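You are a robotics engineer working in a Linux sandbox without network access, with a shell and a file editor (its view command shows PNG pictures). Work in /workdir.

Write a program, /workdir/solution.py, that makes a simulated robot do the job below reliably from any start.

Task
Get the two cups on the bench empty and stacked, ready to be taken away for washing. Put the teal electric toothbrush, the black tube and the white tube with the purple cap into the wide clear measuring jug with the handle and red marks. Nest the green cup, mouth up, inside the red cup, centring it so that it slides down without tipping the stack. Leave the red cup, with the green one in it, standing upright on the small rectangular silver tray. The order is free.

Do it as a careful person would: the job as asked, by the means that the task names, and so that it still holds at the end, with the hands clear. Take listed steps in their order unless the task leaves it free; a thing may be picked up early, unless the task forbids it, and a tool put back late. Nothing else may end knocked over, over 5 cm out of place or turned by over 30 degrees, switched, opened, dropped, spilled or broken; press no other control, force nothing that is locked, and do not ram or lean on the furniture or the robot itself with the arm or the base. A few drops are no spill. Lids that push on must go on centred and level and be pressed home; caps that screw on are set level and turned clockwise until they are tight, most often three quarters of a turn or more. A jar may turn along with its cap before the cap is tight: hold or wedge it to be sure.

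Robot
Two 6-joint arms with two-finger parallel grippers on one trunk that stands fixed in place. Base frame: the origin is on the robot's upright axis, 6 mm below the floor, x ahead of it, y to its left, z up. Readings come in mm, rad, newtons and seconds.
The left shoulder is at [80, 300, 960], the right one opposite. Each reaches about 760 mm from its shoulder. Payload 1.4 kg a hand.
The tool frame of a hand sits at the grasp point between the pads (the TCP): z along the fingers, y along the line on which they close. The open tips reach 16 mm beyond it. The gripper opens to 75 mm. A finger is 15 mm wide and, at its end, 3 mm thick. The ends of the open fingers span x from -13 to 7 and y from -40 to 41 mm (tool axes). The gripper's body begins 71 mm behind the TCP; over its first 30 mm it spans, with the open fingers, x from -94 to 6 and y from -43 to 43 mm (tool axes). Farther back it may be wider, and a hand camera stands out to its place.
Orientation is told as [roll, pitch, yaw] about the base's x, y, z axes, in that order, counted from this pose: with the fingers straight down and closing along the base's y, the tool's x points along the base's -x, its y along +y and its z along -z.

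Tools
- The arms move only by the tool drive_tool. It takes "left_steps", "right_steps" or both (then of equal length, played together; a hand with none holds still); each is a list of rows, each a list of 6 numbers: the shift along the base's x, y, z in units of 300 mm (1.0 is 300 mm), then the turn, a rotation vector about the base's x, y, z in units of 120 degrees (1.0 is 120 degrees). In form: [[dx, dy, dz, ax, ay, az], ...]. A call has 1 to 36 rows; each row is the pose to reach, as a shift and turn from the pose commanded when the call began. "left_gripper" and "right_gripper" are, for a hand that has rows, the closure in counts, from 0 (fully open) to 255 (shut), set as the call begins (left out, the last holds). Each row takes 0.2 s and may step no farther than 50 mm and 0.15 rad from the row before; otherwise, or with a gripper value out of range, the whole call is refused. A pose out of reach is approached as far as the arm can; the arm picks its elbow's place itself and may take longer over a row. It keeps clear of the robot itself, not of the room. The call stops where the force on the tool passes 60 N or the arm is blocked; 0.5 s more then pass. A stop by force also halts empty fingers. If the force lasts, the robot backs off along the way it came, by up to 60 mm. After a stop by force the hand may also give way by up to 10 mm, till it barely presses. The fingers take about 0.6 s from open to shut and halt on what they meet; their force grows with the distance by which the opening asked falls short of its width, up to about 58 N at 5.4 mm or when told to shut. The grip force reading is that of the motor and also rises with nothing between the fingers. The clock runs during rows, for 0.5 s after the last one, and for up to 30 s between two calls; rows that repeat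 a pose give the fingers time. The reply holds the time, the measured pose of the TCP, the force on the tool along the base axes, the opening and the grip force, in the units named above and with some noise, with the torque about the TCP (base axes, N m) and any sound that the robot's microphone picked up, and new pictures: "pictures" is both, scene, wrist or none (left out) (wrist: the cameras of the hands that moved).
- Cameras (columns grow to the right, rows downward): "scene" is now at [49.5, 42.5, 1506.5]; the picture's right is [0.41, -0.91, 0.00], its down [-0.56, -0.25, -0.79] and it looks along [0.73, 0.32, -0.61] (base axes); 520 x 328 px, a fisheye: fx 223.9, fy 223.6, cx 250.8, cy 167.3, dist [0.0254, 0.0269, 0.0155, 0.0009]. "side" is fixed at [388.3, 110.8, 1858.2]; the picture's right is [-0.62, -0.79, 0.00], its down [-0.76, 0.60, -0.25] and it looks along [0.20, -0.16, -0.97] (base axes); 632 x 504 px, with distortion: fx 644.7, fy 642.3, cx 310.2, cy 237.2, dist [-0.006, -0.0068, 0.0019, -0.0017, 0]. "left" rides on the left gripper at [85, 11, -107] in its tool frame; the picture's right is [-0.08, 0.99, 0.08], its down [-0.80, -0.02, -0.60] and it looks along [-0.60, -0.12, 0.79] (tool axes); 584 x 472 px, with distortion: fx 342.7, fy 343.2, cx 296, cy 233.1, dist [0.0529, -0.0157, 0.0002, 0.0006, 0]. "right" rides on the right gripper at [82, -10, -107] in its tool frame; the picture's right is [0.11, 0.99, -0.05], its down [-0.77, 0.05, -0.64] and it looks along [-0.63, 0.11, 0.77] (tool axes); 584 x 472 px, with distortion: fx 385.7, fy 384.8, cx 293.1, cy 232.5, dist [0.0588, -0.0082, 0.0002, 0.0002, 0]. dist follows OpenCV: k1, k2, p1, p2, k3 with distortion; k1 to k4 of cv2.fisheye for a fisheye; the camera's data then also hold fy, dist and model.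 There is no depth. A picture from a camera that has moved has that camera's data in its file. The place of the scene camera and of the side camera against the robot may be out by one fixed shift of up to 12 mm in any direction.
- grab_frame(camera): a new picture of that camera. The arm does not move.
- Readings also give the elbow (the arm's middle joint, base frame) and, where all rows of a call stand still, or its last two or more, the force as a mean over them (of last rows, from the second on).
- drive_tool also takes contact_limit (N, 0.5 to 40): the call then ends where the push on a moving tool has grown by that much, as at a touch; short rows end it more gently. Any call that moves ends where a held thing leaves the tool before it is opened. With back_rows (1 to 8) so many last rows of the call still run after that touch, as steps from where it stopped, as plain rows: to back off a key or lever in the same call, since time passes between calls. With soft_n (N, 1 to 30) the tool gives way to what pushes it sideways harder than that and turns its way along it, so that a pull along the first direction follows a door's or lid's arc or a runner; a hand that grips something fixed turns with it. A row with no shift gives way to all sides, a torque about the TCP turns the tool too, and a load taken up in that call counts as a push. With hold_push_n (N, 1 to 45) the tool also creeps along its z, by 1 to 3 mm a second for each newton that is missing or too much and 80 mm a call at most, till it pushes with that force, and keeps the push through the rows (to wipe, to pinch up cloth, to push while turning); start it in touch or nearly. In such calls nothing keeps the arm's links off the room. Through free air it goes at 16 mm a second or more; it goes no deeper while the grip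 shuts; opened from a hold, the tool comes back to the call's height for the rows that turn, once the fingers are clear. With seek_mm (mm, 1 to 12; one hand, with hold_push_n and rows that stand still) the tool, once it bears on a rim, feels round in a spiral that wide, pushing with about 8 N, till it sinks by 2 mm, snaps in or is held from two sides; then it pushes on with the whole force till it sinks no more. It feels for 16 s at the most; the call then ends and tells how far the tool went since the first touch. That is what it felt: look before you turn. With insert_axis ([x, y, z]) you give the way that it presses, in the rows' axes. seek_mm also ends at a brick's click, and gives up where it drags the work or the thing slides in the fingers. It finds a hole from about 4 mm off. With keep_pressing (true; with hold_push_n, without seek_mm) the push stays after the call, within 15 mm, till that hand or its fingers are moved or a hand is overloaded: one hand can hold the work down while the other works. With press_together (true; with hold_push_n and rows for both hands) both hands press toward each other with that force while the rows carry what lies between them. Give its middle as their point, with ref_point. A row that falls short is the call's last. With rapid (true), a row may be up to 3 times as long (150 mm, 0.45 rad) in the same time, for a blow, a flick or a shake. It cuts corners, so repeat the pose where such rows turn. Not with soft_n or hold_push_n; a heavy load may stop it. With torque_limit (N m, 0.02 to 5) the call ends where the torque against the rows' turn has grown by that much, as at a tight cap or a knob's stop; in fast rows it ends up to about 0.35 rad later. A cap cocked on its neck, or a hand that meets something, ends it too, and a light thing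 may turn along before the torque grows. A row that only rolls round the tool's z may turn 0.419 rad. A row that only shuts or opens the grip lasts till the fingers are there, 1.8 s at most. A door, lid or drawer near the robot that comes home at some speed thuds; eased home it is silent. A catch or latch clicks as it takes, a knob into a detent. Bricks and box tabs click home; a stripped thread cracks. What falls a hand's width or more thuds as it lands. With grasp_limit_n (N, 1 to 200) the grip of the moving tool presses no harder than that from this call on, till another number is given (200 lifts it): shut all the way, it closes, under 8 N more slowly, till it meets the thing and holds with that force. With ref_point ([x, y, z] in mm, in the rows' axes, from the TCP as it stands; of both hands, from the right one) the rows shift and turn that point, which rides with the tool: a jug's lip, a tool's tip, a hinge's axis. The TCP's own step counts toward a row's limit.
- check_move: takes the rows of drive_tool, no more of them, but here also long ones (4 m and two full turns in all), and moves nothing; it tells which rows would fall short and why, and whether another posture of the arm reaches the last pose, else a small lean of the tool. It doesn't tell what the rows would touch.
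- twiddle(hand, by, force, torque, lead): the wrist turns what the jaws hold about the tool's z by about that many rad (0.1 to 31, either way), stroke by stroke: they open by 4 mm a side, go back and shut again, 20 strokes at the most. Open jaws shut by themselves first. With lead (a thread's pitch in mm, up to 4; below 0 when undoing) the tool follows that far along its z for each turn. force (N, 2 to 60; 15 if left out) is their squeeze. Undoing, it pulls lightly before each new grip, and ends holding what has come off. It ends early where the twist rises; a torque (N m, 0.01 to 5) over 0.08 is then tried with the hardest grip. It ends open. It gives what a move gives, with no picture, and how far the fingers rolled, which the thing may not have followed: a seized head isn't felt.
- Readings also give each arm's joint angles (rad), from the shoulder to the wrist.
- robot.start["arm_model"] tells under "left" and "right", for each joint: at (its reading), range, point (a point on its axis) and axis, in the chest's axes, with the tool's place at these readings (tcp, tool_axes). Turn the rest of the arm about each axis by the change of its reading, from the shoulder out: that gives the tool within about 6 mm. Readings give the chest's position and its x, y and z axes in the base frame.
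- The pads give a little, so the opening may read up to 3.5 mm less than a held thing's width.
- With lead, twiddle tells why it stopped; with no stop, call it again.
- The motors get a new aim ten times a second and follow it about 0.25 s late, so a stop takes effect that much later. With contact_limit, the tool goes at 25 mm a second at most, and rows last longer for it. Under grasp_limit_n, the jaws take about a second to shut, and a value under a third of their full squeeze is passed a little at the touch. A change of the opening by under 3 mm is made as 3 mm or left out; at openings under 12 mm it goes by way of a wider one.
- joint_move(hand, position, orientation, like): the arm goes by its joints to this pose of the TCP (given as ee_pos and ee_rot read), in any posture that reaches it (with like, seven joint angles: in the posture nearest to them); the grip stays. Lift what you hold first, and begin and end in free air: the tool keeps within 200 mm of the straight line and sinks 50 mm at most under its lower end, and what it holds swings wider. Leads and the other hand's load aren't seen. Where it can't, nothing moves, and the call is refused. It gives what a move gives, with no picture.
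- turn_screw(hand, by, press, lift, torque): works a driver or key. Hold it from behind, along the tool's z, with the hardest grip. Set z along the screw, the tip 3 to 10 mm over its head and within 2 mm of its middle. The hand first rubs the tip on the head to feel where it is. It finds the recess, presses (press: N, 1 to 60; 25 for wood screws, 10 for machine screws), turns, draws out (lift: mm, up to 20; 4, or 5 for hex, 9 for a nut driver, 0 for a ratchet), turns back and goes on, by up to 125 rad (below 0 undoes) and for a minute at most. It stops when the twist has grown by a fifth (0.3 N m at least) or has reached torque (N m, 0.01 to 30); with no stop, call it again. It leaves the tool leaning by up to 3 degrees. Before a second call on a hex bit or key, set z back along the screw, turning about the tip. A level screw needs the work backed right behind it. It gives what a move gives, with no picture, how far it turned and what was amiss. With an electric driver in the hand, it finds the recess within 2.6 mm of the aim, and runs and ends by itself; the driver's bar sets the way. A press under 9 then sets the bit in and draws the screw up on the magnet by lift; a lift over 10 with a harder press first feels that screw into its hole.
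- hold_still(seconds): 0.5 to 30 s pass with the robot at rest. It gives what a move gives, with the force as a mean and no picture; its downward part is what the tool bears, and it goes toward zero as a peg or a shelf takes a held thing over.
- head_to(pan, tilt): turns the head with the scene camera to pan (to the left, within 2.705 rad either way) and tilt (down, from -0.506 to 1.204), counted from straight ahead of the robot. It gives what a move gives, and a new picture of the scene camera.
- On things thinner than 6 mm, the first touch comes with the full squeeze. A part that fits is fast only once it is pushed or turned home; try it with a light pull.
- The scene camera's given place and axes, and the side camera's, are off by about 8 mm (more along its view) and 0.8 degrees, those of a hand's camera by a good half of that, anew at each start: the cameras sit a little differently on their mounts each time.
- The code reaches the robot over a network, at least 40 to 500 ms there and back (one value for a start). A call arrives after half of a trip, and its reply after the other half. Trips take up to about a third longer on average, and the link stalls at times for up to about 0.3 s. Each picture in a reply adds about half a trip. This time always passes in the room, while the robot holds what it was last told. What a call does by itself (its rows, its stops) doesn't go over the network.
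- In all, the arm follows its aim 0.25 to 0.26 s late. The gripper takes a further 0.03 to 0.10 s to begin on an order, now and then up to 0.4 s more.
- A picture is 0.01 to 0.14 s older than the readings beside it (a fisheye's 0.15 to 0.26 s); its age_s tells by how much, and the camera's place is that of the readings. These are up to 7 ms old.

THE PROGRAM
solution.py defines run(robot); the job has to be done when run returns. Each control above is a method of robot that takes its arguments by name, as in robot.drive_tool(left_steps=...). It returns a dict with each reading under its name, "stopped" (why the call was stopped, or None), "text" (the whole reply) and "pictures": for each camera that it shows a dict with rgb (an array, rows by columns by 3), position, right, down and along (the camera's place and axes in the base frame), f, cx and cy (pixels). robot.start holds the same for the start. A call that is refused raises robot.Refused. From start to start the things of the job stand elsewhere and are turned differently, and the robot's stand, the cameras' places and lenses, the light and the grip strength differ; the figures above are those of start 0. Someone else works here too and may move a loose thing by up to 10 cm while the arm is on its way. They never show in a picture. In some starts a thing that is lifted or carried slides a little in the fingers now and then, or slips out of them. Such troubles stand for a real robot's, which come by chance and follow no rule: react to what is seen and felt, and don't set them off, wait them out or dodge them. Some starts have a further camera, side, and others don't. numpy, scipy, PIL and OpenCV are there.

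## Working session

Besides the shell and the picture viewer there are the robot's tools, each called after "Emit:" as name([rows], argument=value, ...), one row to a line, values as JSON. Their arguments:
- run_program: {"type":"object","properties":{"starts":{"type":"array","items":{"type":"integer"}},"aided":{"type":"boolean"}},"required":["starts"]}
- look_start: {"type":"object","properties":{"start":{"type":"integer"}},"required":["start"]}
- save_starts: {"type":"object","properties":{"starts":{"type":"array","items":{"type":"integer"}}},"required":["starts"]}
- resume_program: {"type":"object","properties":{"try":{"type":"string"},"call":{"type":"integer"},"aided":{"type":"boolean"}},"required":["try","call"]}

Start 0 reads:
t: 0.0
left_ee_pos: [396.8, 299.7, 885.1]
left_ee_rot: [0.007, -0.002, -0.009]
left_ft_force: [0.0, -0.6, 0.0]
left_moment: [0.05, 0.0, -0.02]
left_finger_gap: 75.0
left_grip_force: 0.1
left_joint angles: [0.005, 0.466, 0.0, 1.628, 1.047, 1.578, -0.003]
left_elbow: [199.1, 299.0, 1196.0]
right_ee_pos: [397.2, -297.4, 884.0]
right_ee_rot: [0.009, -0.002, 0.009]
right_ft_force: [-0.4, 0.7, 0.5]
right_moment: [0.01, -0.01, 0.01]
right_finger_gap: 75.0
right_grip_force: 0.0
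right_joint angles: [0.003, 0.468, 0.0, 1.63, 1.042, 1.562, -0.005]
right_elbow: [198.9, -299.0, 1195.8]
chest position: [0.1, -0.1, 960.0]
chest axes: [[1.0, 0.0, 0.0], [0.0, 1.0, 0.0], [0.0, 0.0, 1.0]]
head pan, tilt: [0.419, 0.653]
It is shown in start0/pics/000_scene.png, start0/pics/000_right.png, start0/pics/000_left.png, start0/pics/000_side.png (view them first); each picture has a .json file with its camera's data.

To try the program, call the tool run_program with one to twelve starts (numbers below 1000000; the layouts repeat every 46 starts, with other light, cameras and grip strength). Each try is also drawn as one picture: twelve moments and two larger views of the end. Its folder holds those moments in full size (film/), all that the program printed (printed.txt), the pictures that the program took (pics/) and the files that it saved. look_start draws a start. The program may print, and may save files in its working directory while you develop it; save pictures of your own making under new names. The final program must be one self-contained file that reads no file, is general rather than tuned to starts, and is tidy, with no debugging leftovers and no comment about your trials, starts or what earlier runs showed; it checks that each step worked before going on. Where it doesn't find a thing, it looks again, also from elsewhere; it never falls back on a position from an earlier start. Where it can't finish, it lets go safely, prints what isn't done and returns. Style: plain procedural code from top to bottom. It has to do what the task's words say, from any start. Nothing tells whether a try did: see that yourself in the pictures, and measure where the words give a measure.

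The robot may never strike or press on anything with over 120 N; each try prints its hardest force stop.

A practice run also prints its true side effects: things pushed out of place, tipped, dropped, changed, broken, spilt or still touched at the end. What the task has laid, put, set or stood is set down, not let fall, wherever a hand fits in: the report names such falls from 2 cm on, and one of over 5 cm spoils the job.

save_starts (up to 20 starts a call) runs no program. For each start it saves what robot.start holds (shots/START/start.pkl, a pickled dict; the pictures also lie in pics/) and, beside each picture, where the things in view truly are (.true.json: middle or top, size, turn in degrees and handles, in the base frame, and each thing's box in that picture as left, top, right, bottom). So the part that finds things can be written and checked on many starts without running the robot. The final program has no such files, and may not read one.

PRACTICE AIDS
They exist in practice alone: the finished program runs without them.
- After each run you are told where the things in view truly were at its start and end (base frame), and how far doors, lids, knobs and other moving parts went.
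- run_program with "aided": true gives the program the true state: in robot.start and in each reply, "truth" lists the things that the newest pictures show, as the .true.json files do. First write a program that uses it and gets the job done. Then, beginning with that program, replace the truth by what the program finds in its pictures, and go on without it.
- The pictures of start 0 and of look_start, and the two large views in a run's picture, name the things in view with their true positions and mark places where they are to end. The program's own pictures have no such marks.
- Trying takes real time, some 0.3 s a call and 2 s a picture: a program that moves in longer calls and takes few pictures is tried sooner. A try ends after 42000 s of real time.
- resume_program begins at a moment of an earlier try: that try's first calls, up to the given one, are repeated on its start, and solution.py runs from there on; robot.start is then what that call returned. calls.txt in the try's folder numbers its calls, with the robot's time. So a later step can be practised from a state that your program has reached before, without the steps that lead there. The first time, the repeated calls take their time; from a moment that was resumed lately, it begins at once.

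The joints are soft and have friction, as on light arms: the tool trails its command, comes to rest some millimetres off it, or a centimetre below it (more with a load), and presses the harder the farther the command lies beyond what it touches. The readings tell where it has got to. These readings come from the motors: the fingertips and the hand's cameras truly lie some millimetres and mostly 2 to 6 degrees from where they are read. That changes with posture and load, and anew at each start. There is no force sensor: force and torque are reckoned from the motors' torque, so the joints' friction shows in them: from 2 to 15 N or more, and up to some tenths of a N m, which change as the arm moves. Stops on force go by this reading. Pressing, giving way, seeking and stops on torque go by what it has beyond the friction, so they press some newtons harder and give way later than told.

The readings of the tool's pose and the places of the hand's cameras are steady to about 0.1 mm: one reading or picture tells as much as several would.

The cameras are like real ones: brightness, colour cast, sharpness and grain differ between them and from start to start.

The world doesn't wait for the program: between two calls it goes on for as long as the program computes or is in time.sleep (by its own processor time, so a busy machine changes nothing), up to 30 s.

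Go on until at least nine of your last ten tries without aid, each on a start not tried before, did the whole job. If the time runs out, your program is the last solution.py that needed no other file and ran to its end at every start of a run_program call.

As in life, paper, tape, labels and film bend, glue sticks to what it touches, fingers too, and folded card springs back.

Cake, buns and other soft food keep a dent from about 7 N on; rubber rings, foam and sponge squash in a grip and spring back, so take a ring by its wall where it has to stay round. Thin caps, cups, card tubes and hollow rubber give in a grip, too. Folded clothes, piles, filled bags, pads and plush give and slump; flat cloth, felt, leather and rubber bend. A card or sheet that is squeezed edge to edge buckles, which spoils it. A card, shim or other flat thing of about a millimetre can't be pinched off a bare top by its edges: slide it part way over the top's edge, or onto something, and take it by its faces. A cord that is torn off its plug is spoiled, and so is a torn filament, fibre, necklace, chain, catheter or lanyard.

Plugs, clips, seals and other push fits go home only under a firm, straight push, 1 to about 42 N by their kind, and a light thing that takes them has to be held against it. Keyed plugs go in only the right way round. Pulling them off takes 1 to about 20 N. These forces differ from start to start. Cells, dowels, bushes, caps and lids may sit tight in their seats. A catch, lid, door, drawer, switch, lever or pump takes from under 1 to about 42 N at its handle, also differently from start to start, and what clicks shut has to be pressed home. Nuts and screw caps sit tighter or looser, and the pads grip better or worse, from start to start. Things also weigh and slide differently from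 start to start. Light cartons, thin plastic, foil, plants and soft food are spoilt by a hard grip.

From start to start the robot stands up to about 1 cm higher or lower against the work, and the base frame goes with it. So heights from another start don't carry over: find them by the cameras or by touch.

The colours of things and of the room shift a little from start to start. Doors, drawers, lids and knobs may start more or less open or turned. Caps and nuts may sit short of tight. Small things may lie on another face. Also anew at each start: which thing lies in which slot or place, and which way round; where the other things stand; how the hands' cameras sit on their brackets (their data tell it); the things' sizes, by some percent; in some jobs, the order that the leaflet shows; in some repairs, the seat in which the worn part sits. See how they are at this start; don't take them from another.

```bash
cd /workdir && ls -laR . | head -50 && cat start0/pics/*.json && nproc && free -g && python3 -c "import cv2, scipy, numpy; print(cv2.__version__, scipy.__version__, numpy.__version__)"; pip list 2>/dev/null
```

```text
.:
total 16
drwxr-xr-x  4 agent agent 4096 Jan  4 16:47 .
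drwxr-xr-x 22 root  root  4096 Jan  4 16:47 ..
drwxr-xr-x  2 agent agent 4096 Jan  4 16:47 pics
drwxr-xr-x  3 agent agent 4096 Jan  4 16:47 start0

./pics:
total 8
drwxr-xr-x 2 agent agent 4096 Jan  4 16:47 .
drwxr-xr-x 4 agent agent 4096 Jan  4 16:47 ..

./start0:
total 12
drwxr-xr-x 3 agent agent 4096 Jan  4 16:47 .
drwxr-xr-x 4 agent agent 4096 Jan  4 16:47 ..
drwxr-xr-x 2 agent agent 4096 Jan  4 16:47 pics

./start0/pics:
total 1516
drwxr-xr-x 2 agent agent   4096 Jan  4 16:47 .
drwxr-xr-x 3 agent agent   4096 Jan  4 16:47 ..
-rw-r--r-- 1 agent agent    274 Jan  1  1970 000_left.json
-rw-r--r-- 1 agent agent 344553 Jan  1  1970 000_left.png
-rw-r--r-- 1 agent agent    273 Jan  1  1970 000_right.json
-rw-r--r-- 1 agent agent 345537 Jan  1  1970 000_right.png
-rw-r--r-- 1 agent agent    266 Jan  1  1970 000_scene.json
-rw-r--r-- 1 agent agent 298787 Jan  1  1970 000_scene.png
-rw-r--r-- 1 agent agent    275 Jan  1  1970 000_side.json
-rw-r--r-- 1 agent agent 531945 Jan  1  1970 000_side.png
{"position": [311.9, 310.3, 991.6], "right": [0.0936, 0.993, -0.0731], "down": [0.7963, -0.0306, 0.6042], "along": [0.5978, -0.1147, -0.7934], "f": 342.7, "cx": 296.0, "cy": 233.1, "fy": 343.2, "dist": [0.0529, -0.0157, 0.0002, 0.0006, 0], "model": "radial", "age_s": 0.039}{"position": [315.8, -308.8, 990.5], "right": [-0.1181, 0.991, 0.0628], "down": [0.7664, 0.0507, 0.6403], "along": [0.6313, 0.1237, -0.7655], "f": 385.7, "cx": 293.1, "cy": 232.5, "fy": 384.8, "dist": [0.0588, -0.0082, 0.0002, 0.0002, 0], "model": "radial", "age_s": 0.033}{"position": [49.5, 42.5, 1506.5], "right": [0.4065, -0.9136, 0.0], "down": [-0.5554, -0.2471, -0.794], "along": [0.7255, 0.3228, -0.6079], "f": 223.9, "cx": 250.8, "cy": 167.3, "fy": 223.6, "dist": [0.0254, 0.0269, 0.0155, 0.0009], "model": "fisheye",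 "age_s": 0.2}{"position": [388.3, 110.8, 1858.2], "right": [-0.6193, -0.7851, 0.0], "down": [-0.7601, 0.5996, -0.2504], "along": [0.1966, -0.1551, -0.9681], "f": 644.7, "cx": 310.2, "cy": 237.2, "fy": 642.3, "dist": [-0.006, -0.0068, 0.0019, -0.0017, 0], "model": "radial", "age_s": 0.02}2
               total        used        free      shared  buff/cache   available
Mem:               3           0           3           0           0           3
Swap:              0           0           0
4.12.0 1.16.1 2.3.5
```

View /workdir/start0/pics/000_scene.png

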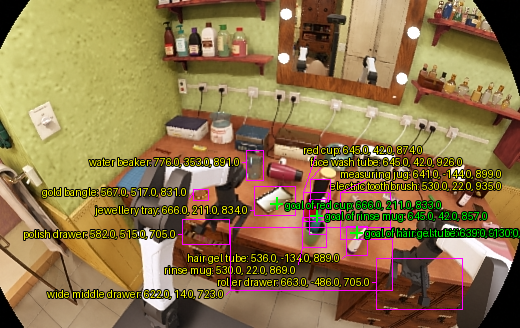

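View /workdir/start0/pics/000_right.png

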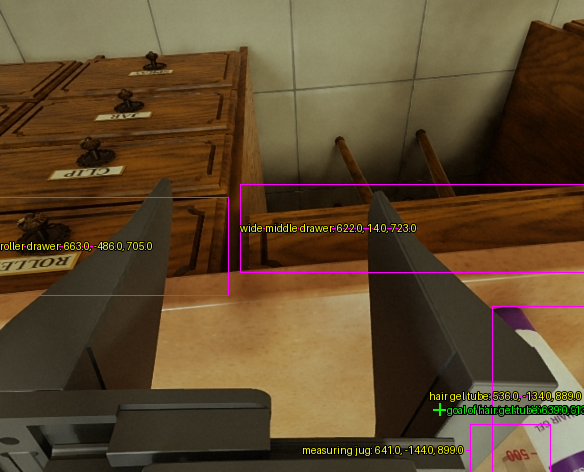

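View /workdir/start0/pics/000_left.png

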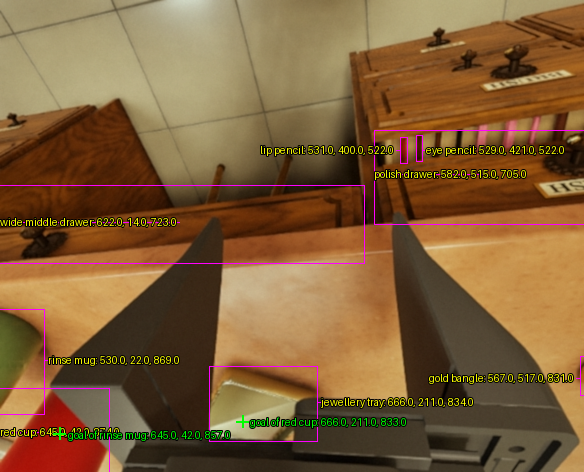

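View /workdir/start0/pics/000_side.png

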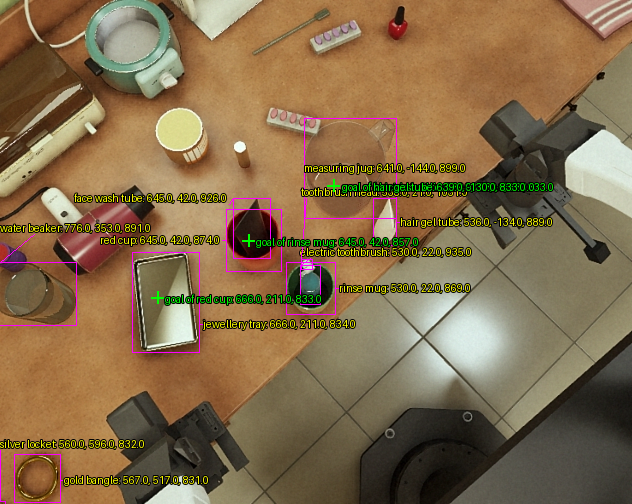

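Emit:
save_starts(starts=[0,1,2,3,4,5,6,7,8,9,10,11,12,13,14,15,16,17,18,19])

```text
shots/0: start.pkl, pics/000_scene.true.json, pics/000_right.true.json, pics/000_left.true.json, pics/000_side.true.json
shots/1: start.pkl, pics/000_scene.true.json, pics/000_right.true.json, pics/000_left.true.json, pics/000_side.true.json
shots/2: start.pkl, pics/000_scene.true.json, pics/000_right.true.json, pics/000_left.true.json, pics/000_side.true.json
shots/3: start.pkl, pics/000_scene.true.json, pics/000_right.true.json, pics/000_left.true.json, pics/000_side.true.json
shots/4: start.pkl, pics/000_scene.true.json, pics/000_right.true.json, pics/000_left.true.json, pics/000_side.true.json
shots/5: start.pkl, pics/000_scene.true.json, pics/000_right.true.json, pics/000_left.true.json, pics/000_side.true.json
shots/6: start.pkl, pics/000_scene.true.json, pics/000_right.true.json, pics/000_left.true.json, pics/000_side.true.json
shots/7: start.pkl, pics/000_scene.true.json, pics/000_right.true.json, pics/000_left.true.json, pics/000_side.true.json
shots/8: start.pkl, pics/000_scene.true.json, pics/000_right.true.json, pics/000_left.true.json, pics/000_side.true.json
shots/9: start.pkl, pics/000_scene.true.json, pics/000_right.true.json, pics/000_left.true.json, pics/000_side.true.json
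shots/10: start.pkl, pics/000_scene.true.json, pics/000_right.true.json, pics/000_left.true.json, pics/000_side.true.json
shots/11: start.pkl, pics/000_scene.true.json, pics/000_right.true.json, pics/000_left.true.json, pics/000_side.true.json
shots/12: start.pkl, pics/000_scene.true.json, pics/000_right.true.json, pics/000_left.true.json, pics/000_side.true.json
shots/13: start.pkl, pics/000_scene.true.json, pics/000_right.true.json, pics/000_left.true.json, pics/000_side.true.json
shots/14: start.pkl, pics/000_scene.true.json, pics/000_right.true.json, pics/000_left.true.json, pics/000_side.true.json
shots/15: start.pkl, pics/000_scene.true.json, pics/000_right.true.json, pics/000_left.true.json, pics/000_side.true.json
shots/16: start.pkl, pics/000_scene.true.json, pics/000_right.true.json, pics/000_left.true.json, pics/000_side.true.json
shots/17: start.pkl, pics/000_scene.true.json, pics/000_right.true.json, pics/000_left.true.json, pics/000_side.true.json
shots/18: start.pkl, pics/000_scene.true.json, pics/000_right.true.json, pics/000_left.true.json, pics/000_side.true.json
shots/19: start.pkl, pics/000_scene.true.json, pics/000_right.true.json, pics/000_left.true.json, pics/000_side.true.json
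```

```bash
cd /workdir && ls -la shots/0 shots/0/pics && cat shots/0/pics/000_side.true.json; echo; cat shots/0/pics/000_scene.true.json; python3 -c "
import pickle
d=pickle.load(open('shots/0/start.pkl','rb'))
for k,v in d.items():
    if k=='pictures':
        for c,p in v.items():
            print(c,{a:(b if a!='rgb' else b.shape) for a,b in p.items()})
    else: print(k,':',v)
"; python3 --version; python3 -c "import torch"; python3 -c "import sklearn"; python3 -c "import matplotlib"; which gcc g++ cc
```

```text
shots/0:
total 3068
drwxr-xr-x  3 agent agent    4096 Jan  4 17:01 .
drwxr-xr-x 22 agent agent    4096 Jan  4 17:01 ..
drwxr-xr-x  2 agent agent    4096 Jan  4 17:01 pics
-rw-r--r--  1 agent agent 3126641 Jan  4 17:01 start.pkl

shots/0/pics:
total 1548
drwxr-xr-x 2 agent agent   4096 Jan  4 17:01 .
drwxr-xr-x 3 agent agent   4096 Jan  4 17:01 ..
-rw-r--r-- 1 agent agent    274 Jan  1  1970 000_left.json
-rw-r--r-- 1 agent agent 346674 Jan  1  1970 000_left.png
-rw-r--r-- 1 agent agent   2726 Jan  1  1970 000_left.true.json
-rw-r--r-- 1 agent agent    273 Jan  1  1970 000_right.json
-rw-r--r-- 1 agent agent 360822 Jan  1  1970 000_right.png
-rw-r--r-- 1 agent agent   2613 Jan  1  1970 000_right.true.json
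-rw-r--r-- 1 agent agent    266 Jan  1  1970 000_scene.json
-rw-r--r-- 1 agent agent 292586 Jan  1  1970 000_scene.png
-rw-r--r-- 1 agent agent   2846 Jan  1  1970 000_scene.true.json
-rw-r--r-- 1 agent agent    275 Jan  1  1970 000_side.json
-rw-r--r-- 1 agent agent 534158 Jan  1  1970 000_side.png
-rw-r--r-- 1 agent agent   2811 Jan  1  1970 000_side.true.json
{"time_s": 0.0, "things": [{"name": "electric toothbrush", "centre": [530.0, 22.0, 935.0], "size": [30.0, 30.0, 207.0], "yaw": 86.0, "tilt": 0, "foot_top_z": [831.0, 1038.0], "box": [300, 265, 320, 304]}, {"name": "measuring jug", "centre": [641.0, -144.0, 899.0], "size": [173.0, 120.0, 145.0], "yaw": -85.0, "tilt": 0, "foot_top_z": [826.0, 971.0], "handles": [[647.0, -224.0, 906.0]], "box": [304, 118, 396, 218]}, {"name": "face wash tube", "centre": [645.0, 42.0, 926.0], "size": [58.0, 41.0, 190.0], "yaw": 109.0, "tilt": 0, "foot_top_z": [831.0, 1021.0], "box": [233, 198, 270, 258]}, {"name": "hair gel tube", "centre": [536.0, -134.0, 889.0], "size": [49.0, 35.0, 125.0], "yaw": -33.0, "tilt": 0, "foot_top_z": [826.0, 951.0], "box": [373, 198, 396, 245]}, {"name": "rinse mug", "centre": [530.0, 22.0, 869.0], "size": [72.0, 68.0, 85.0], "yaw": 86.0, "tilt": 0, "foot_top_z": [826.0, 911.0], "box": [286, 262, 335, 314]}, {"name": "red cup", "centre": [645.0, 42.0, 874.0], "size": [80.0, 76.0, 95.0], "yaw": 109.0, "tilt": 0, "foot_top_z": [826.0, 921.0], "box": [226, 209, 281, 271]}, {"name": "jewellery tray", "centre": [666.0, 211.0, 834.0], "size": [150.0, 90.0, 16.0], "yaw": -29.0, "tilt": 0, "foot_top_z": [826.0, 842.0], "box": [132, 252, 199, 352]}, {"name": "gold bangle", "centre": [567.0, 517.0, 831.0], "size": [75.0, 74.0, 14.0], "yaw": 95.0, "tilt": 0, "foot_top_z": [824.0, 838.0], "box": [14, 454, 60, 502]},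 {"name": "polish drawer", "centre": [582.0, 515.0, 705.0], "handles": [[449.0, 505.0, 704.0]], "moves": "slides", "axis": [-1.0, -0.08, 0.0], "now": 0.0, "shut_open": [0.0, 240.0]}, {"name": "silver locket", "centre": [560.0, 596.0, 832.0], "size": [40.0, 50.0, 12.0], "yaw": 95.0, "tilt": 0, "foot_top_z": [826.0, 838.0], "box": [-18, 501, 5, 507]}, {"name": "toothbrush head", "centre": [538.0, 21.0, 1031.0], "moves": "turns", "axis": [1.0, -0.07, 0.0], "pivot": [530.0, 22.0, 1031.0], "now": 0.0, "shut_open": [0.0, 360.0], "box": [301, 259, 312, 269]}, {"name": "roller drawer", "centre": [663.0, -486.0, 705.0], "handles": [[531.0, -497.0, 704.0]], "moves": "slides", "axis": [-1.0, -0.08, 0.0], "now": 0.0, "shut_open": [0.0, 240.0]}, {"name": "water beaker", "centre": [776.0, 353.0, 891.0], "size": [80.0, 76.0, 130.0], "yaw": 95.0, "tilt": 0, "foot_top_z": [826.0, 956.0], "box": [-8, 262, 76, 325]}, {"name": "wide middle drawer", "centre": [622.0, 14.0, 723.0], "handles": [[490.0, 4.0, 738.0]], "moves": "slides", "axis": [-1.0, -0.08, 0.0], "now": 0.0, "shut_open": [0.0, 240.0]}, {"name": "lip pencil", "centre": [531.0, 400.0, 522.0], "size": [8.0, 114.0, 8.0], "yaw": -85.0, "tilt": 9, "foot_top_z": [518.0, 527.0]}, {"name": "eye pencil", "centre": [529.0, 421.0, 522.0], "size": [8.0, 114.0, 8.0], "yaw": -86.0, "tilt": 9, "foot_top_z": [518.0, 527.0]}]}
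{"time_s": 0.0, "things": [{"name": "electric toothbrush", "centre": [530.0, 22.0, 935.0], "size": [30.0, 30.0, 207.0], "yaw": 86.0, "tilt": 0, "foot_top_z": [831.0, 1038.0], "box": [309, 199, 326, 234]}, {"name": "measuring jug", "centre": [641.0, -144.0, 899.0], "size": [173.0, 120.0, 145.0], "yaw": -85.0, "tilt": 0, "foot_top_z": [826.0, 971.0], "handles": [[647.0, -224.0, 906.0]], "box": [340, 192, 390, 239]}, {"name": "face wash tube", "centre": [645.0, 42.0, 926.0], "size": [58.0, 41.0, 190.0], "yaw": 109.0, "tilt": 0, "foot_top_z": [831.0, 1021.0], "box": [310, 179, 330, 207]}, {"name": "hair gel tube", "centre": [536.0, -134.0, 889.0], "size": [49.0, 35.0, 125.0], "yaw": -33.0, "tilt": 0, "foot_top_z": [826.0, 951.0], "box": [346, 226, 367, 255]}, {"name": "rinse mug", "centre": [530.0, 22.0, 869.0], "size": [72.0, 68.0, 85.0], "yaw": 86.0, "tilt": 0, "foot_top_z": [826.0, 911.0], "box": [302, 217, 326, 247]}, {"name": "red cup", "centre": [645.0, 42.0, 874.0], "size": [80.0, 76.0, 95.0], "yaw": 109.0, "tilt": 0, "foot_top_z": [826.0, 921.0], "box": [303, 192, 328, 221]}, {"name": "jewellery tray", "centre": [666.0, 211.0, 834.0], "size": [150.0, 90.0, 16.0], "yaw": -29.0, "tilt": 0, "foot_top_z": [826.0, 842.0], "box": [254, 186, 295, 215]}, {"name": "gold bangle", "centre": [567.0, 517.0, 831.0], "size": [75.0, 74.0, 14.0], "yaw": 95.0, "tilt": 0, "foot_top_z": [824.0, 838.0], "box": [193, 189, 208, 200]}, {"name": "polish drawer", "centre": [582.0, 515.0, 705.0], "handles": [[449.0, 505.0, 704.0]], "moves": "slides", "axis": [-1.0, -0.08, 0.0], "now": 0.0, "shut_open": [0.0, 240.0], "box": [182, 219, 229, 244]}, {"name": "silver locket", "centre": [560.0, 596.0, 832.0], "size": [40.0, 50.0, 12.0], "yaw": 95.0, "tilt": 0, "foot_top_z": [826.0, 838.0]}, {"name":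 "toothbrush head", "centre": [538.0, 21.0, 1031.0], "moves": "turns", "axis": [1.0, -0.07, 0.0], "pivot": [530.0, 22.0, 1031.0], "now": 0.0, "shut_open": [0.0, 360.0]}, {"name": "roller drawer", "centre": [663.0, -486.0, 705.0], "handles": [[531.0, -497.0, 704.0]], "moves": "slides", "axis": [-1.0, -0.08, 0.0], "now": 0.0, "shut_open": [0.0, 240.0], "box": [376, 258, 462, 309]}, {"name": "water beaker", "centre": [776.0, 353.0, 891.0], "size": [80.0, 76.0, 130.0], "yaw": 95.0, "tilt": 0, "foot_top_z": [826.0, 956.0], "box": [246, 150, 263, 180]}, {"name": "wide middle drawer", "centre": [622.0, 14.0, 723.0], "handles": [[490.0, 4.0, 738.0]], "moves": "slides", "axis": [-1.0, -0.08, 0.0], "now": 0.0, "shut_open": [0.0, 240.0], "box": [230, 227, 392, 290]}, {"name": "lip pencil", "centre": [531.0, 400.0, 522.0], "size": [8.0, 114.0, 8.0], "yaw": -85.0, "tilt": 9, "foot_top_z": [518.0, 527.0]}, {"name": "eye pencil", "centre": [529.0, 421.0, 522.0], "size": [8.0, 114.0, 8.0], "yaw": -86.0, "tilt": 9, "foot_top_z": [518.0, 527.0]}]}stopped : None
text : t: 0.0
left_ee_pos: [396.8, 299.7, 885.1]
left_ee_rot: [0.007, -0.002, -0.009]
left_ft_force: [0.0, -0.6, 0.0]
left_moment: [0.05, 0.0, -0.02]
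left_finger_gap: 75.0
left_grip_force: 0.1
left_joint angles: [0.005, 0.466, 0.0, 1.628, 1.047, 1.578, -0.003]
left_elbow: [199.1, 299.0, 1196.0]
right_ee_pos: [397.2, -297.4, 884.0]
right_ee_rot: [0.009, -0.002, 0.009]
right_ft_force: [-0.4, 0.7, 0.5]
right_moment: [0.01, -0.01, 0.01]
right_finger_gap: 75.0
right_grip_force: 0.0
right_joint angles: [0.003, 0.468, 0.0, 1.63, 1.042, 1.562, -0.005]
right_elbow: [198.9, -299.0, 1195.8]
chest position: [0.1, -0.1, 960.0]
chest axes: [[1.0, 0.0, 0.0], [0.0, 1.0, 0.0], [0.0, 0.0, 1.0]]
head pan, tilt: [0.419, 0.653]
t : 0.0
left_ee_pos : [396.8, 299.7, 885.1]
left_ee_rot : [0.007, -0.002, -0.009]
left_ft_force : [0.0, -0.6, 0.0]
left_moment : [0.05, 0.0, -0.02]
left_finger_gap : 75.0
left_grip_force : 0.1
left_joint angles : [0.005, 0.466, 0.0, 1.628, 1.047, 1.578, -0.003]
left_elbow : [199.1, 299.0, 1196.0]
right_ee_pos : [397.2, -297.4, 884.0]
right_ee_rot : [0.009, -0.002, 0.009]
right_ft_force : [-0.4, 0.7, 0.5]
right_moment : [0.01, -0.01, 0.01]
right_finger_gap : 75.0
right_grip_force : 0.0
right_joint angles : [0.003, 0.468, 0.0, 1.63, 1.042, 1.562, -0.005]
right_elbow : [198.9, -299.0, 1195.8]
chest position : [0.1, -0.1, 960.0]
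chest axes : [[1.0, 0.0, 0.0], [0.0, 1.0, 0.0], [0.0, 0.0, 1.0]]
head pan, tilt : [0.419, 0.653]
scene {'position': array([  49.5,   42.5, 1506.5]), 'right': array([ 0.4065, -0.9136,  0.    ]), 'down': array([-0.5554, -0.2471, -0.794 ]), 'along': array([ 0.7255,  0.3228, -0.6079]), 'f': 223.9, 'cx': 250.8, 'cy': 167.3, 'fy': 223.6, 'dist': array([0.0254, 0.0269, 0.0155, 0.0009]), 'model': 'fisheye', 'age_s': 0.2, 'rgb': (328, 520, 3)}
right {'position': array([ 315.8, -308.8,  990.5]), 'right': array([-0.1181,  0.991 ,  0.0628]), 'down': array([0.7664, 0.0507, 0.6403]), 'along': array([ 0.6313,  0.1237, -0.7655]), 'f': 385.7, 'cx': 293.1, 'cy': 232.5, 'fy': 384.8, 'dist': array([ 0.0588, -0.0082,  0.0002,  0.0002,  0.    ]), 'model': 'radial', 'age_s': 0.033, 'rgb': (472, 584, 3)}
left {'position': array([311.9, 310.3, 991.6]), 'right': array([ 0.0936,  0.993 , -0.0731]), 'down': array([ 0.7963, -0.0306,  0.6042]), 'along': array([ 0.5978, -0.1147, -0.7934]), 'f': 342.7, 'cx': 296.0, 'cy': 233.1, 'fy': 343.2, 'dist': array([ 0.0529, -0.0157,  0.0002,  0.0006,  0.    ]), 'model': 'radial', 'age_s': 0.039, 'rgb': (472, 584, 3)}
side {'position': array([ 388.3,  110.8, 1858.2]), 'right': array([-0.6193, -0.7851,  0.    ]), 'down': array([-0.7601,  0.5996, -0.2504]), 'along': array([ 0.1966, -0.1551, -0.9681]), 'f': 644.7, 'cx': 310.2, 'cy': 237.2, 'fy': 642.3, 'dist': array([-0.006 , -0.0068,  0.0019, -0.0017,  0.    ]), 'model': 'radial', 'age_s': 0.02, 'rgb': (504, 632, 3)}
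arm_model : {'left': {'at': [0.00506, 0.46565, 0.0, 1.62839, 1.0465, 1.5769, -0.00419], 'range': [[-2.58309, 3.01942], [-1.53589, 2.05949], [0.0, 0.0], [0.03491, 3.05433], [-1.53589, 1.53589], [0.03491, 3.10669], [-2.05949, 2.05949]], 'point': [[60.0, 300.0, -40.9], [80.0, 299.9, 0.0], [80.0, 299.9, 0.0], [198.5, 299.3, 235.9], [440.7, 298.0, 165.4], [480.3, 297.8, 91.5], [440.9, 298.3, 56.1]], 'axis': [[0.0, 0.0, -1.0], [0.0051, 1.0, 0.0], [0.0, 0.0, 0.0], [0.0051, 1.0, 0.0], [0.0051, 1.0, 0.0], [1.0, -0.0051, 0.0011], [-0.0011, -0.0062, 1.0]], 'slides': [False, False, False, False, False, False, False], 'tcp': [397.0, 299.5, -74.9], 'tool_axes': [[-1.0, 0.0094, -0.001], [0.0094, 0.9999, 0.0062], [0.0011, 0.0062, -1.0]]}, 'right': {'at': [0.00401, 0.46722, 0.0, 1.63031, 1.04266, 1.56277, -0.00541], 'range': [[-2.58309, 3.01942], [-1.53589, 2.05949], [0.0, 0.0], [0.03491, 3.05433], [-1.53589, 1.53589], [0.03491, 3.10669], [-2.05949, 2.05949]], 'point': [[60.0, -300.0, -40.9], [80.0, -299.9, 0.0], [80.0, -299.9, 0.0], [198.9, -299.4, 235.7], [440.9, -298.4, 164.4], [480.5, -298.3, 90.5], [441.0, -298.2, 55.1]], 'axis': [[0.0, 0.0, 1.0], [-0.0041, 1.0, 0.0], [0.0, 0.0, 0.0], [-0.0041, 1.0, 0.0], [-0.0041, 1.0, 0.0], [-1.0, -0.0041, -0.0014], [0.0013, 0.0081, -1.0]], 'slides': [False, False, False, False, False, False, False], 'tcp': [397.2, -297.5, -76.0], 'tool_axes': [[-1.0, -0.0095, -0.0014], [-0.0095, 0.9999, 0.0081], [0.0013, 0.0081, -1.0]]}}
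Python 3.13.15Traceback (most recent call last):
  File "<string>", line 1, in <module>
    import torch
ModuleNotFoundError: No module named 'torch'
Traceback (most recent call last):
  File "<string>", line 1, in <module>
    import sklearn
ModuleNotFoundError: No module named 'sklearn'
Traceback (most recent call last):
  File "<string>", line 1, in <module>
    import matplotlib
ModuleNotFoundError: No module named 'matplotlib'
which: no gcc in (/usr/local/sbin:/usr/local/bin:/usr/sbin:/usr/bin:/sbin:/bin)
which: no g++ in (/usr/local/sbin:/usr/local/bin:/usr/sbin:/usr/bin:/sbin:/bin)
which: no cc in (/usr/local/sbin:/usr/local/bin:/usr/sbin:/usr/bin:/sbin:/bin)
```

Emit:
save_starts(starts=[20,21,22,23,24,25,26,27,28,29,30,31,32,33,34,35])

```text
shots/20: start.pkl, pics/000_scene.true.json, pics/000_right.true.json, pics/000_left.true.json, pics/000_side.true.json
shots/21: start.pkl, pics/000_scene.true.json, pics/000_right.true.json, pics/000_left.true.json, pics/000_side.true.json
shots/22: start.pkl, pics/000_scene.true.json, pics/000_right.true.json, pics/000_left.true.json, pics/000_side.true.json
shots/23: start.pkl, pics/000_scene.true.json, pics/000_right.true.json, pics/000_left.true.json, pics/000_side.true.json
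shots/24: start.pkl, pics/000_scene.true.json, pics/000_right.true.json, pics/000_left.true.json, pics/000_side.true.json
shots/25: start.pkl, pics/000_scene.true.json, pics/000_right.true.json, pics/000_left.true.json, pics/000_side.true.json
shots/26: start.pkl, pics/000_scene.true.json, pics/000_right.true.json, pics/000_left.true.json, pics/000_side.true.json
shots/27: start.pkl, pics/000_scene.true.json, pics/000_right.true.json, pics/000_left.true.json, pics/000_side.true.json
shots/28: start.pkl, pics/000_scene.true.json, pics/000_right.true.json, pics/000_left.true.json, pics/000_side.true.json
shots/29: start.pkl, pics/000_scene.true.json, pics/000_right.true.json, pics/000_left.true.json, pics/000_side.true.json
shots/30: start.pkl, pics/000_scene.true.json, pics/000_right.true.json, pics/000_left.true.json, pics/000_side.true.json
shots/31: start.pkl, pics/000_scene.true.json, pics/000_right.true.json, pics/000_left.true.json, pics/000_side.true.json
shots/32: start.pkl, pics/000_scene.true.json, pics/000_right.true.json, pics/000_left.true.json, pics/000_side.true.json
shots/33: start.pkl, pics/000_scene.true.json, pics/000_right.true.json, pics/000_left.true.json, pics/000_side.true.json
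shots/34: start.pkl, pics/000_scene.true.json, pics/000_right.true.json, pics/000_left.true.json, pics/000_side.true.json
shots/35: start.pkl, pics/000_scene.true.json, pics/000_right.true.json, pics/000_left.true.json, pics/000_side.true.json
```

```bash
cd /workdir && mkdir -p dev && cat > dev/tab.py <<'E'
import pickle, json, glob, numpy as np
names=['electric toothbrush','face wash tube','hair gel tube','rinse mug','red cup','measuring jug','jewellery tray','water beaker']
def truth(s):
    T={}
    for f in glob.glob(f'shots/{s}/pics/*.true.json'):
        for t in json.load(open(f))['things']: T[t['name']]=t
    return T
if __name__=='__main__':
  for s in range(36):
    T=truth(s); d=pickle.load(open(f'shots/{s}/start.pkl','rb'))
    print(s, 'side' in d['pictures'], ' '.join(f"{n.split()[0][:4]}({T[n]['centre'][0]:.0f},{T[n]['centre'][1]:.0f},{T[n]['yaw']:.0f})" if n in T else n+' none' for n in names[2:]), T['red cup']['foot_top_z'][0])
  for n in names:
    A=np.array([truth(s)[n]['size'] for s in range(36) if n in truth(s)]); print(n,A.min(0),A.max(0), max(truth(s)[n]['tilt'] for s in range(36) if n in truth(s)))
E
python3 dev/tab.py
```

```text
0 True hair(536,-134,-33) rins(530,22,86) red(645,42,109) meas(641,-144,-85) jewe(666,211,-29) wate(776,353,95) 826.0
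1 True hair(567,5,-127) rins(533,84,77) red(661,96,68) meas(537,-179,-174) jewe(545,248,-46) water beaker none 812.0
2 True hair(569,-102,-32) rins(502,14,98) red(645,17,77) meas(581,-283,-161) jewe(612,220,159) wate(752,314,95) 824.0
3 True hair(508,10,-40) rins(519,109,107) red(631,113,103) meas(621,-77,-89) jewe(627,266,84) wate(740,452,97) 819.0
4 True hair(536,-65,-38) rins(554,83,67) red(672,58,96) meas(664,-115,90) jewe(666,209,20) water beaker none 818.0
5 True hair(527,-4,-7) rins(541,77,101) red(663,53,91) meas(612,-200,-22) jewe(614,259,29) water beaker none 830.0
6 True hair(613,-139,-59) rins(547,-53,93) red(701,-36,80) meas(608,-304,-112) jewe(665,128,28) wate(798,261,94) 818.0
7 True hair(501,-93,-110) rins(532,4,87) red(644,-19,68) meas(552,-262,-72) jewe(630,264,132) water beaker none 823.0
8 True hair(559,-80,-173) rins(540,-6,86) red(658,-10,76) meas(581,-240,-171) jewe(601,213,-132) water beaker none 825.0
9 True hair(556,-180,9) rins(524,35,112) red(642,33,76) meas(645,-143,-85) jewe(634,199,149) wate(763,373,96) 819.0
10 True hair(499,-186,129) rins(538,-21,86) red(674,-41,106) meas(641,-313,-103) jewe(636,154,19) water beaker none 828.0
11 True hair(543,-143,33) rins(553,41,100) red(664,18,80) meas(671,-161,91) jewe(600,219,163) wate(809,326,91) 817.0
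12 True hair(545,-89,92) rins(539,30,101) red(650,14,73) meas(566,-249,-173) jewe(594,156,6) wate(815,297,86) 830.0
13 True hair(516,-137,89) rins(569,-48,75) red(703,-123,82) meas(585,-326,-91) jewe(578,141,-35) water beaker none 827.0
14 True hair(508,-241,-42) rins(526,-15,83) red(666,-28,106) meas(620,-183,-91) jewe(598,209,7) wate(805,298,89) 812.0
15 True hair(596,-145,2) rins(544,-25,91) red(655,-5,92) meas(665,-267,-82) jewe(625,298,-106) water beaker none 828.0
16 True hair(538,-93,34) rins(548,91,110) red(642,83,74) meas(660,-107,68) jewe(595,268,147) water beaker none 828.0
17 True hair(543,-146,-166) rins(564,82,101) red(694,54,83) meas(663,-208,96) jewe(749,227,104) wate(822,354,92) 819.0
18 True hair(581,12,-39) rins(564,96,101) red(689,105,108) meas(589,-158,151) jewe(670,246,-122) water beaker none 824.0
19 True hair(538,-130,-57) rins(509,-28,80) red(637,-52,73) meas(599,-268,-169) jewe(629,124,-49) water beaker none 819.0
20 True hair(688,-64,-177) rins(563,41,80) red(698,30,107) meas(648,-246,72) jewe(647,308,176) water beaker none 819.0
21 True hair(604,-126,-60) rins(529,-32,91) red(639,-10,80) meas(665,-304,-174) jewe(623,152,-4) wate(774,297,94) 819.0
22 True hair(693,-121,-84) rins(541,15,109) red(669,38,86) meas(658,-251,150) jewe(667,182,114) wate(786,343,96) 826.0
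23 True hair(524,11,3) rins(533,119,105) red(644,100,80) meas(628,-144,74) jewe(637,216,-164) wate(753,419,97) 828.0
24 True hair(514,-131,3) rins(518,-48,88) red(653,-80,90) meas(603,-367,-47) jewe(532,108,-17) water beaker none 817.0
25 True hair(511,-133,31) rins(533,30,104) red(641,-34,105) meas(574,-280,0) jewe(662,176,-105) wate(817,282,87) 817.0
26 True hair(503,-31,-130) rins(531,117,96) red(676,65,104) meas(686,-149,91) jewe(620,230,-75) wate(769,408,94) 810.0
27 True hair(537,-88,61) rins(554,77,108) red(696,69,80) meas(674,-99,113) jewe(538,265,-11) wate(795,400,94) 829.0
28 True hair(527,-172,129) rins(562,-23,105) red(715,-74,82) meas(618,-298,-81) jewe(601,209,118) water beaker none 825.0
29 True hair(485,64,120) rins(504,133,105) red(649,92,96) meas(637,-161,105) jewe(490,296,77) water beaker none 827.0
30 True hair(489,-137,171) rins(537,-13,78) red(665,-57,100) meas(633,-220,103) jewe(714,120,71) water beaker none 816.0
31 True hair(532,-192,-11) rins(550,-38,102) red(686,-80,102) meas(653,-226,-91) jewe(575,180,-120) water beaker none 818.0
32 True hair(585,-133,-94) rins(544,-17,101) red(660,6,117) meas(622,-301,-124) jewe(575,164,168) wate(770,319,97) 830.0
33 True hair(539,-216,-122) rins(540,-70,76) red(687,-73,91) meas(629,-269,-97) jewe(530,103,-92) water beaker none 820.0
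34 True hair(616,-240,-141) rins(561,-96,88) red(699,-81,75) meas(637,-390,3) jewe(694,171,-69) water beaker none 816.0
35 True hair(593,-219,5) rins(547,-86,105) red(662,-123,85) meas(583,-395,-147) jewe(602,132,84) water beaker none 827.0
electric toothbrush [ 30.  30. 207.] [ 30.  30. 207.] 0
face wash tube [ 58.  41. 190.] [ 58.  41. 190.] 0
hair gel tube [ 49.  35. 125.] [ 49.  35. 125.] 0
rinse mug [72. 68. 85.] [72. 68. 85.] 0
red cup [80. 76. 95.] [80. 76. 95.] 0
measuring jug [173. 120. 145.] [173. 120. 145.] 0
jewellery tray [150.  90.  16.] [150.  90.  16.] 0
water beaker [ 80.  76. 130.] [ 80.  76. 130.] 0
```

```bash
cd /workdir && cat > dev/mont.py <<'E'
import cv2, sys, numpy as np
def mont(ims, cols, scale=1.0, labels=None):
    ims=[cv2.resize(i,None,fx=scale,fy=scale,interpolation=cv2.INTER_CUBIC if scale>1 else cv2.INTER_AREA) for i in ims]
    h=max(i.shape[0] for i in ims); w=max(i.shape[1] for i in ims)
    rows=(len(ims)+cols-1)//cols
    M=np.zeros((rows*h,cols*w,3),np.uint8)
    for k,i in enumerate(ims):
        if i.ndim==2: i=cv2.cvtColor(i,cv2.COLOR_GRAY2BGR)
        i=i.copy()
        if labels: cv2.putText(i,str(labels[k]),(3,14),0,0.5,(0,255,255),1)
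        M[k//cols*h:k//cols*h+i.shape[0],k%cols*w:k%cols*w+i.shape[1]]=i
    return M
if __name__=='__main__':
    out=sys.argv[1]; cols=int(sys.argv[2]); sc=float(sys.argv[3]); fs=sys.argv[4:]
    cv2.imwrite(out,mont([cv2.imread(f) for f in fs],cols,sc,[f[-28:] for f in fs]))
E
python3 dev/mont.py /tmp/a.png 3 1 shots/{0,1,2,3,4,5}/pics/000_side.png; python3 dev/mont.py /tmp/b.png 2 1.7 shots/{0,1,2,3}/pics/000_scene.png
```

```text
(no output)
```

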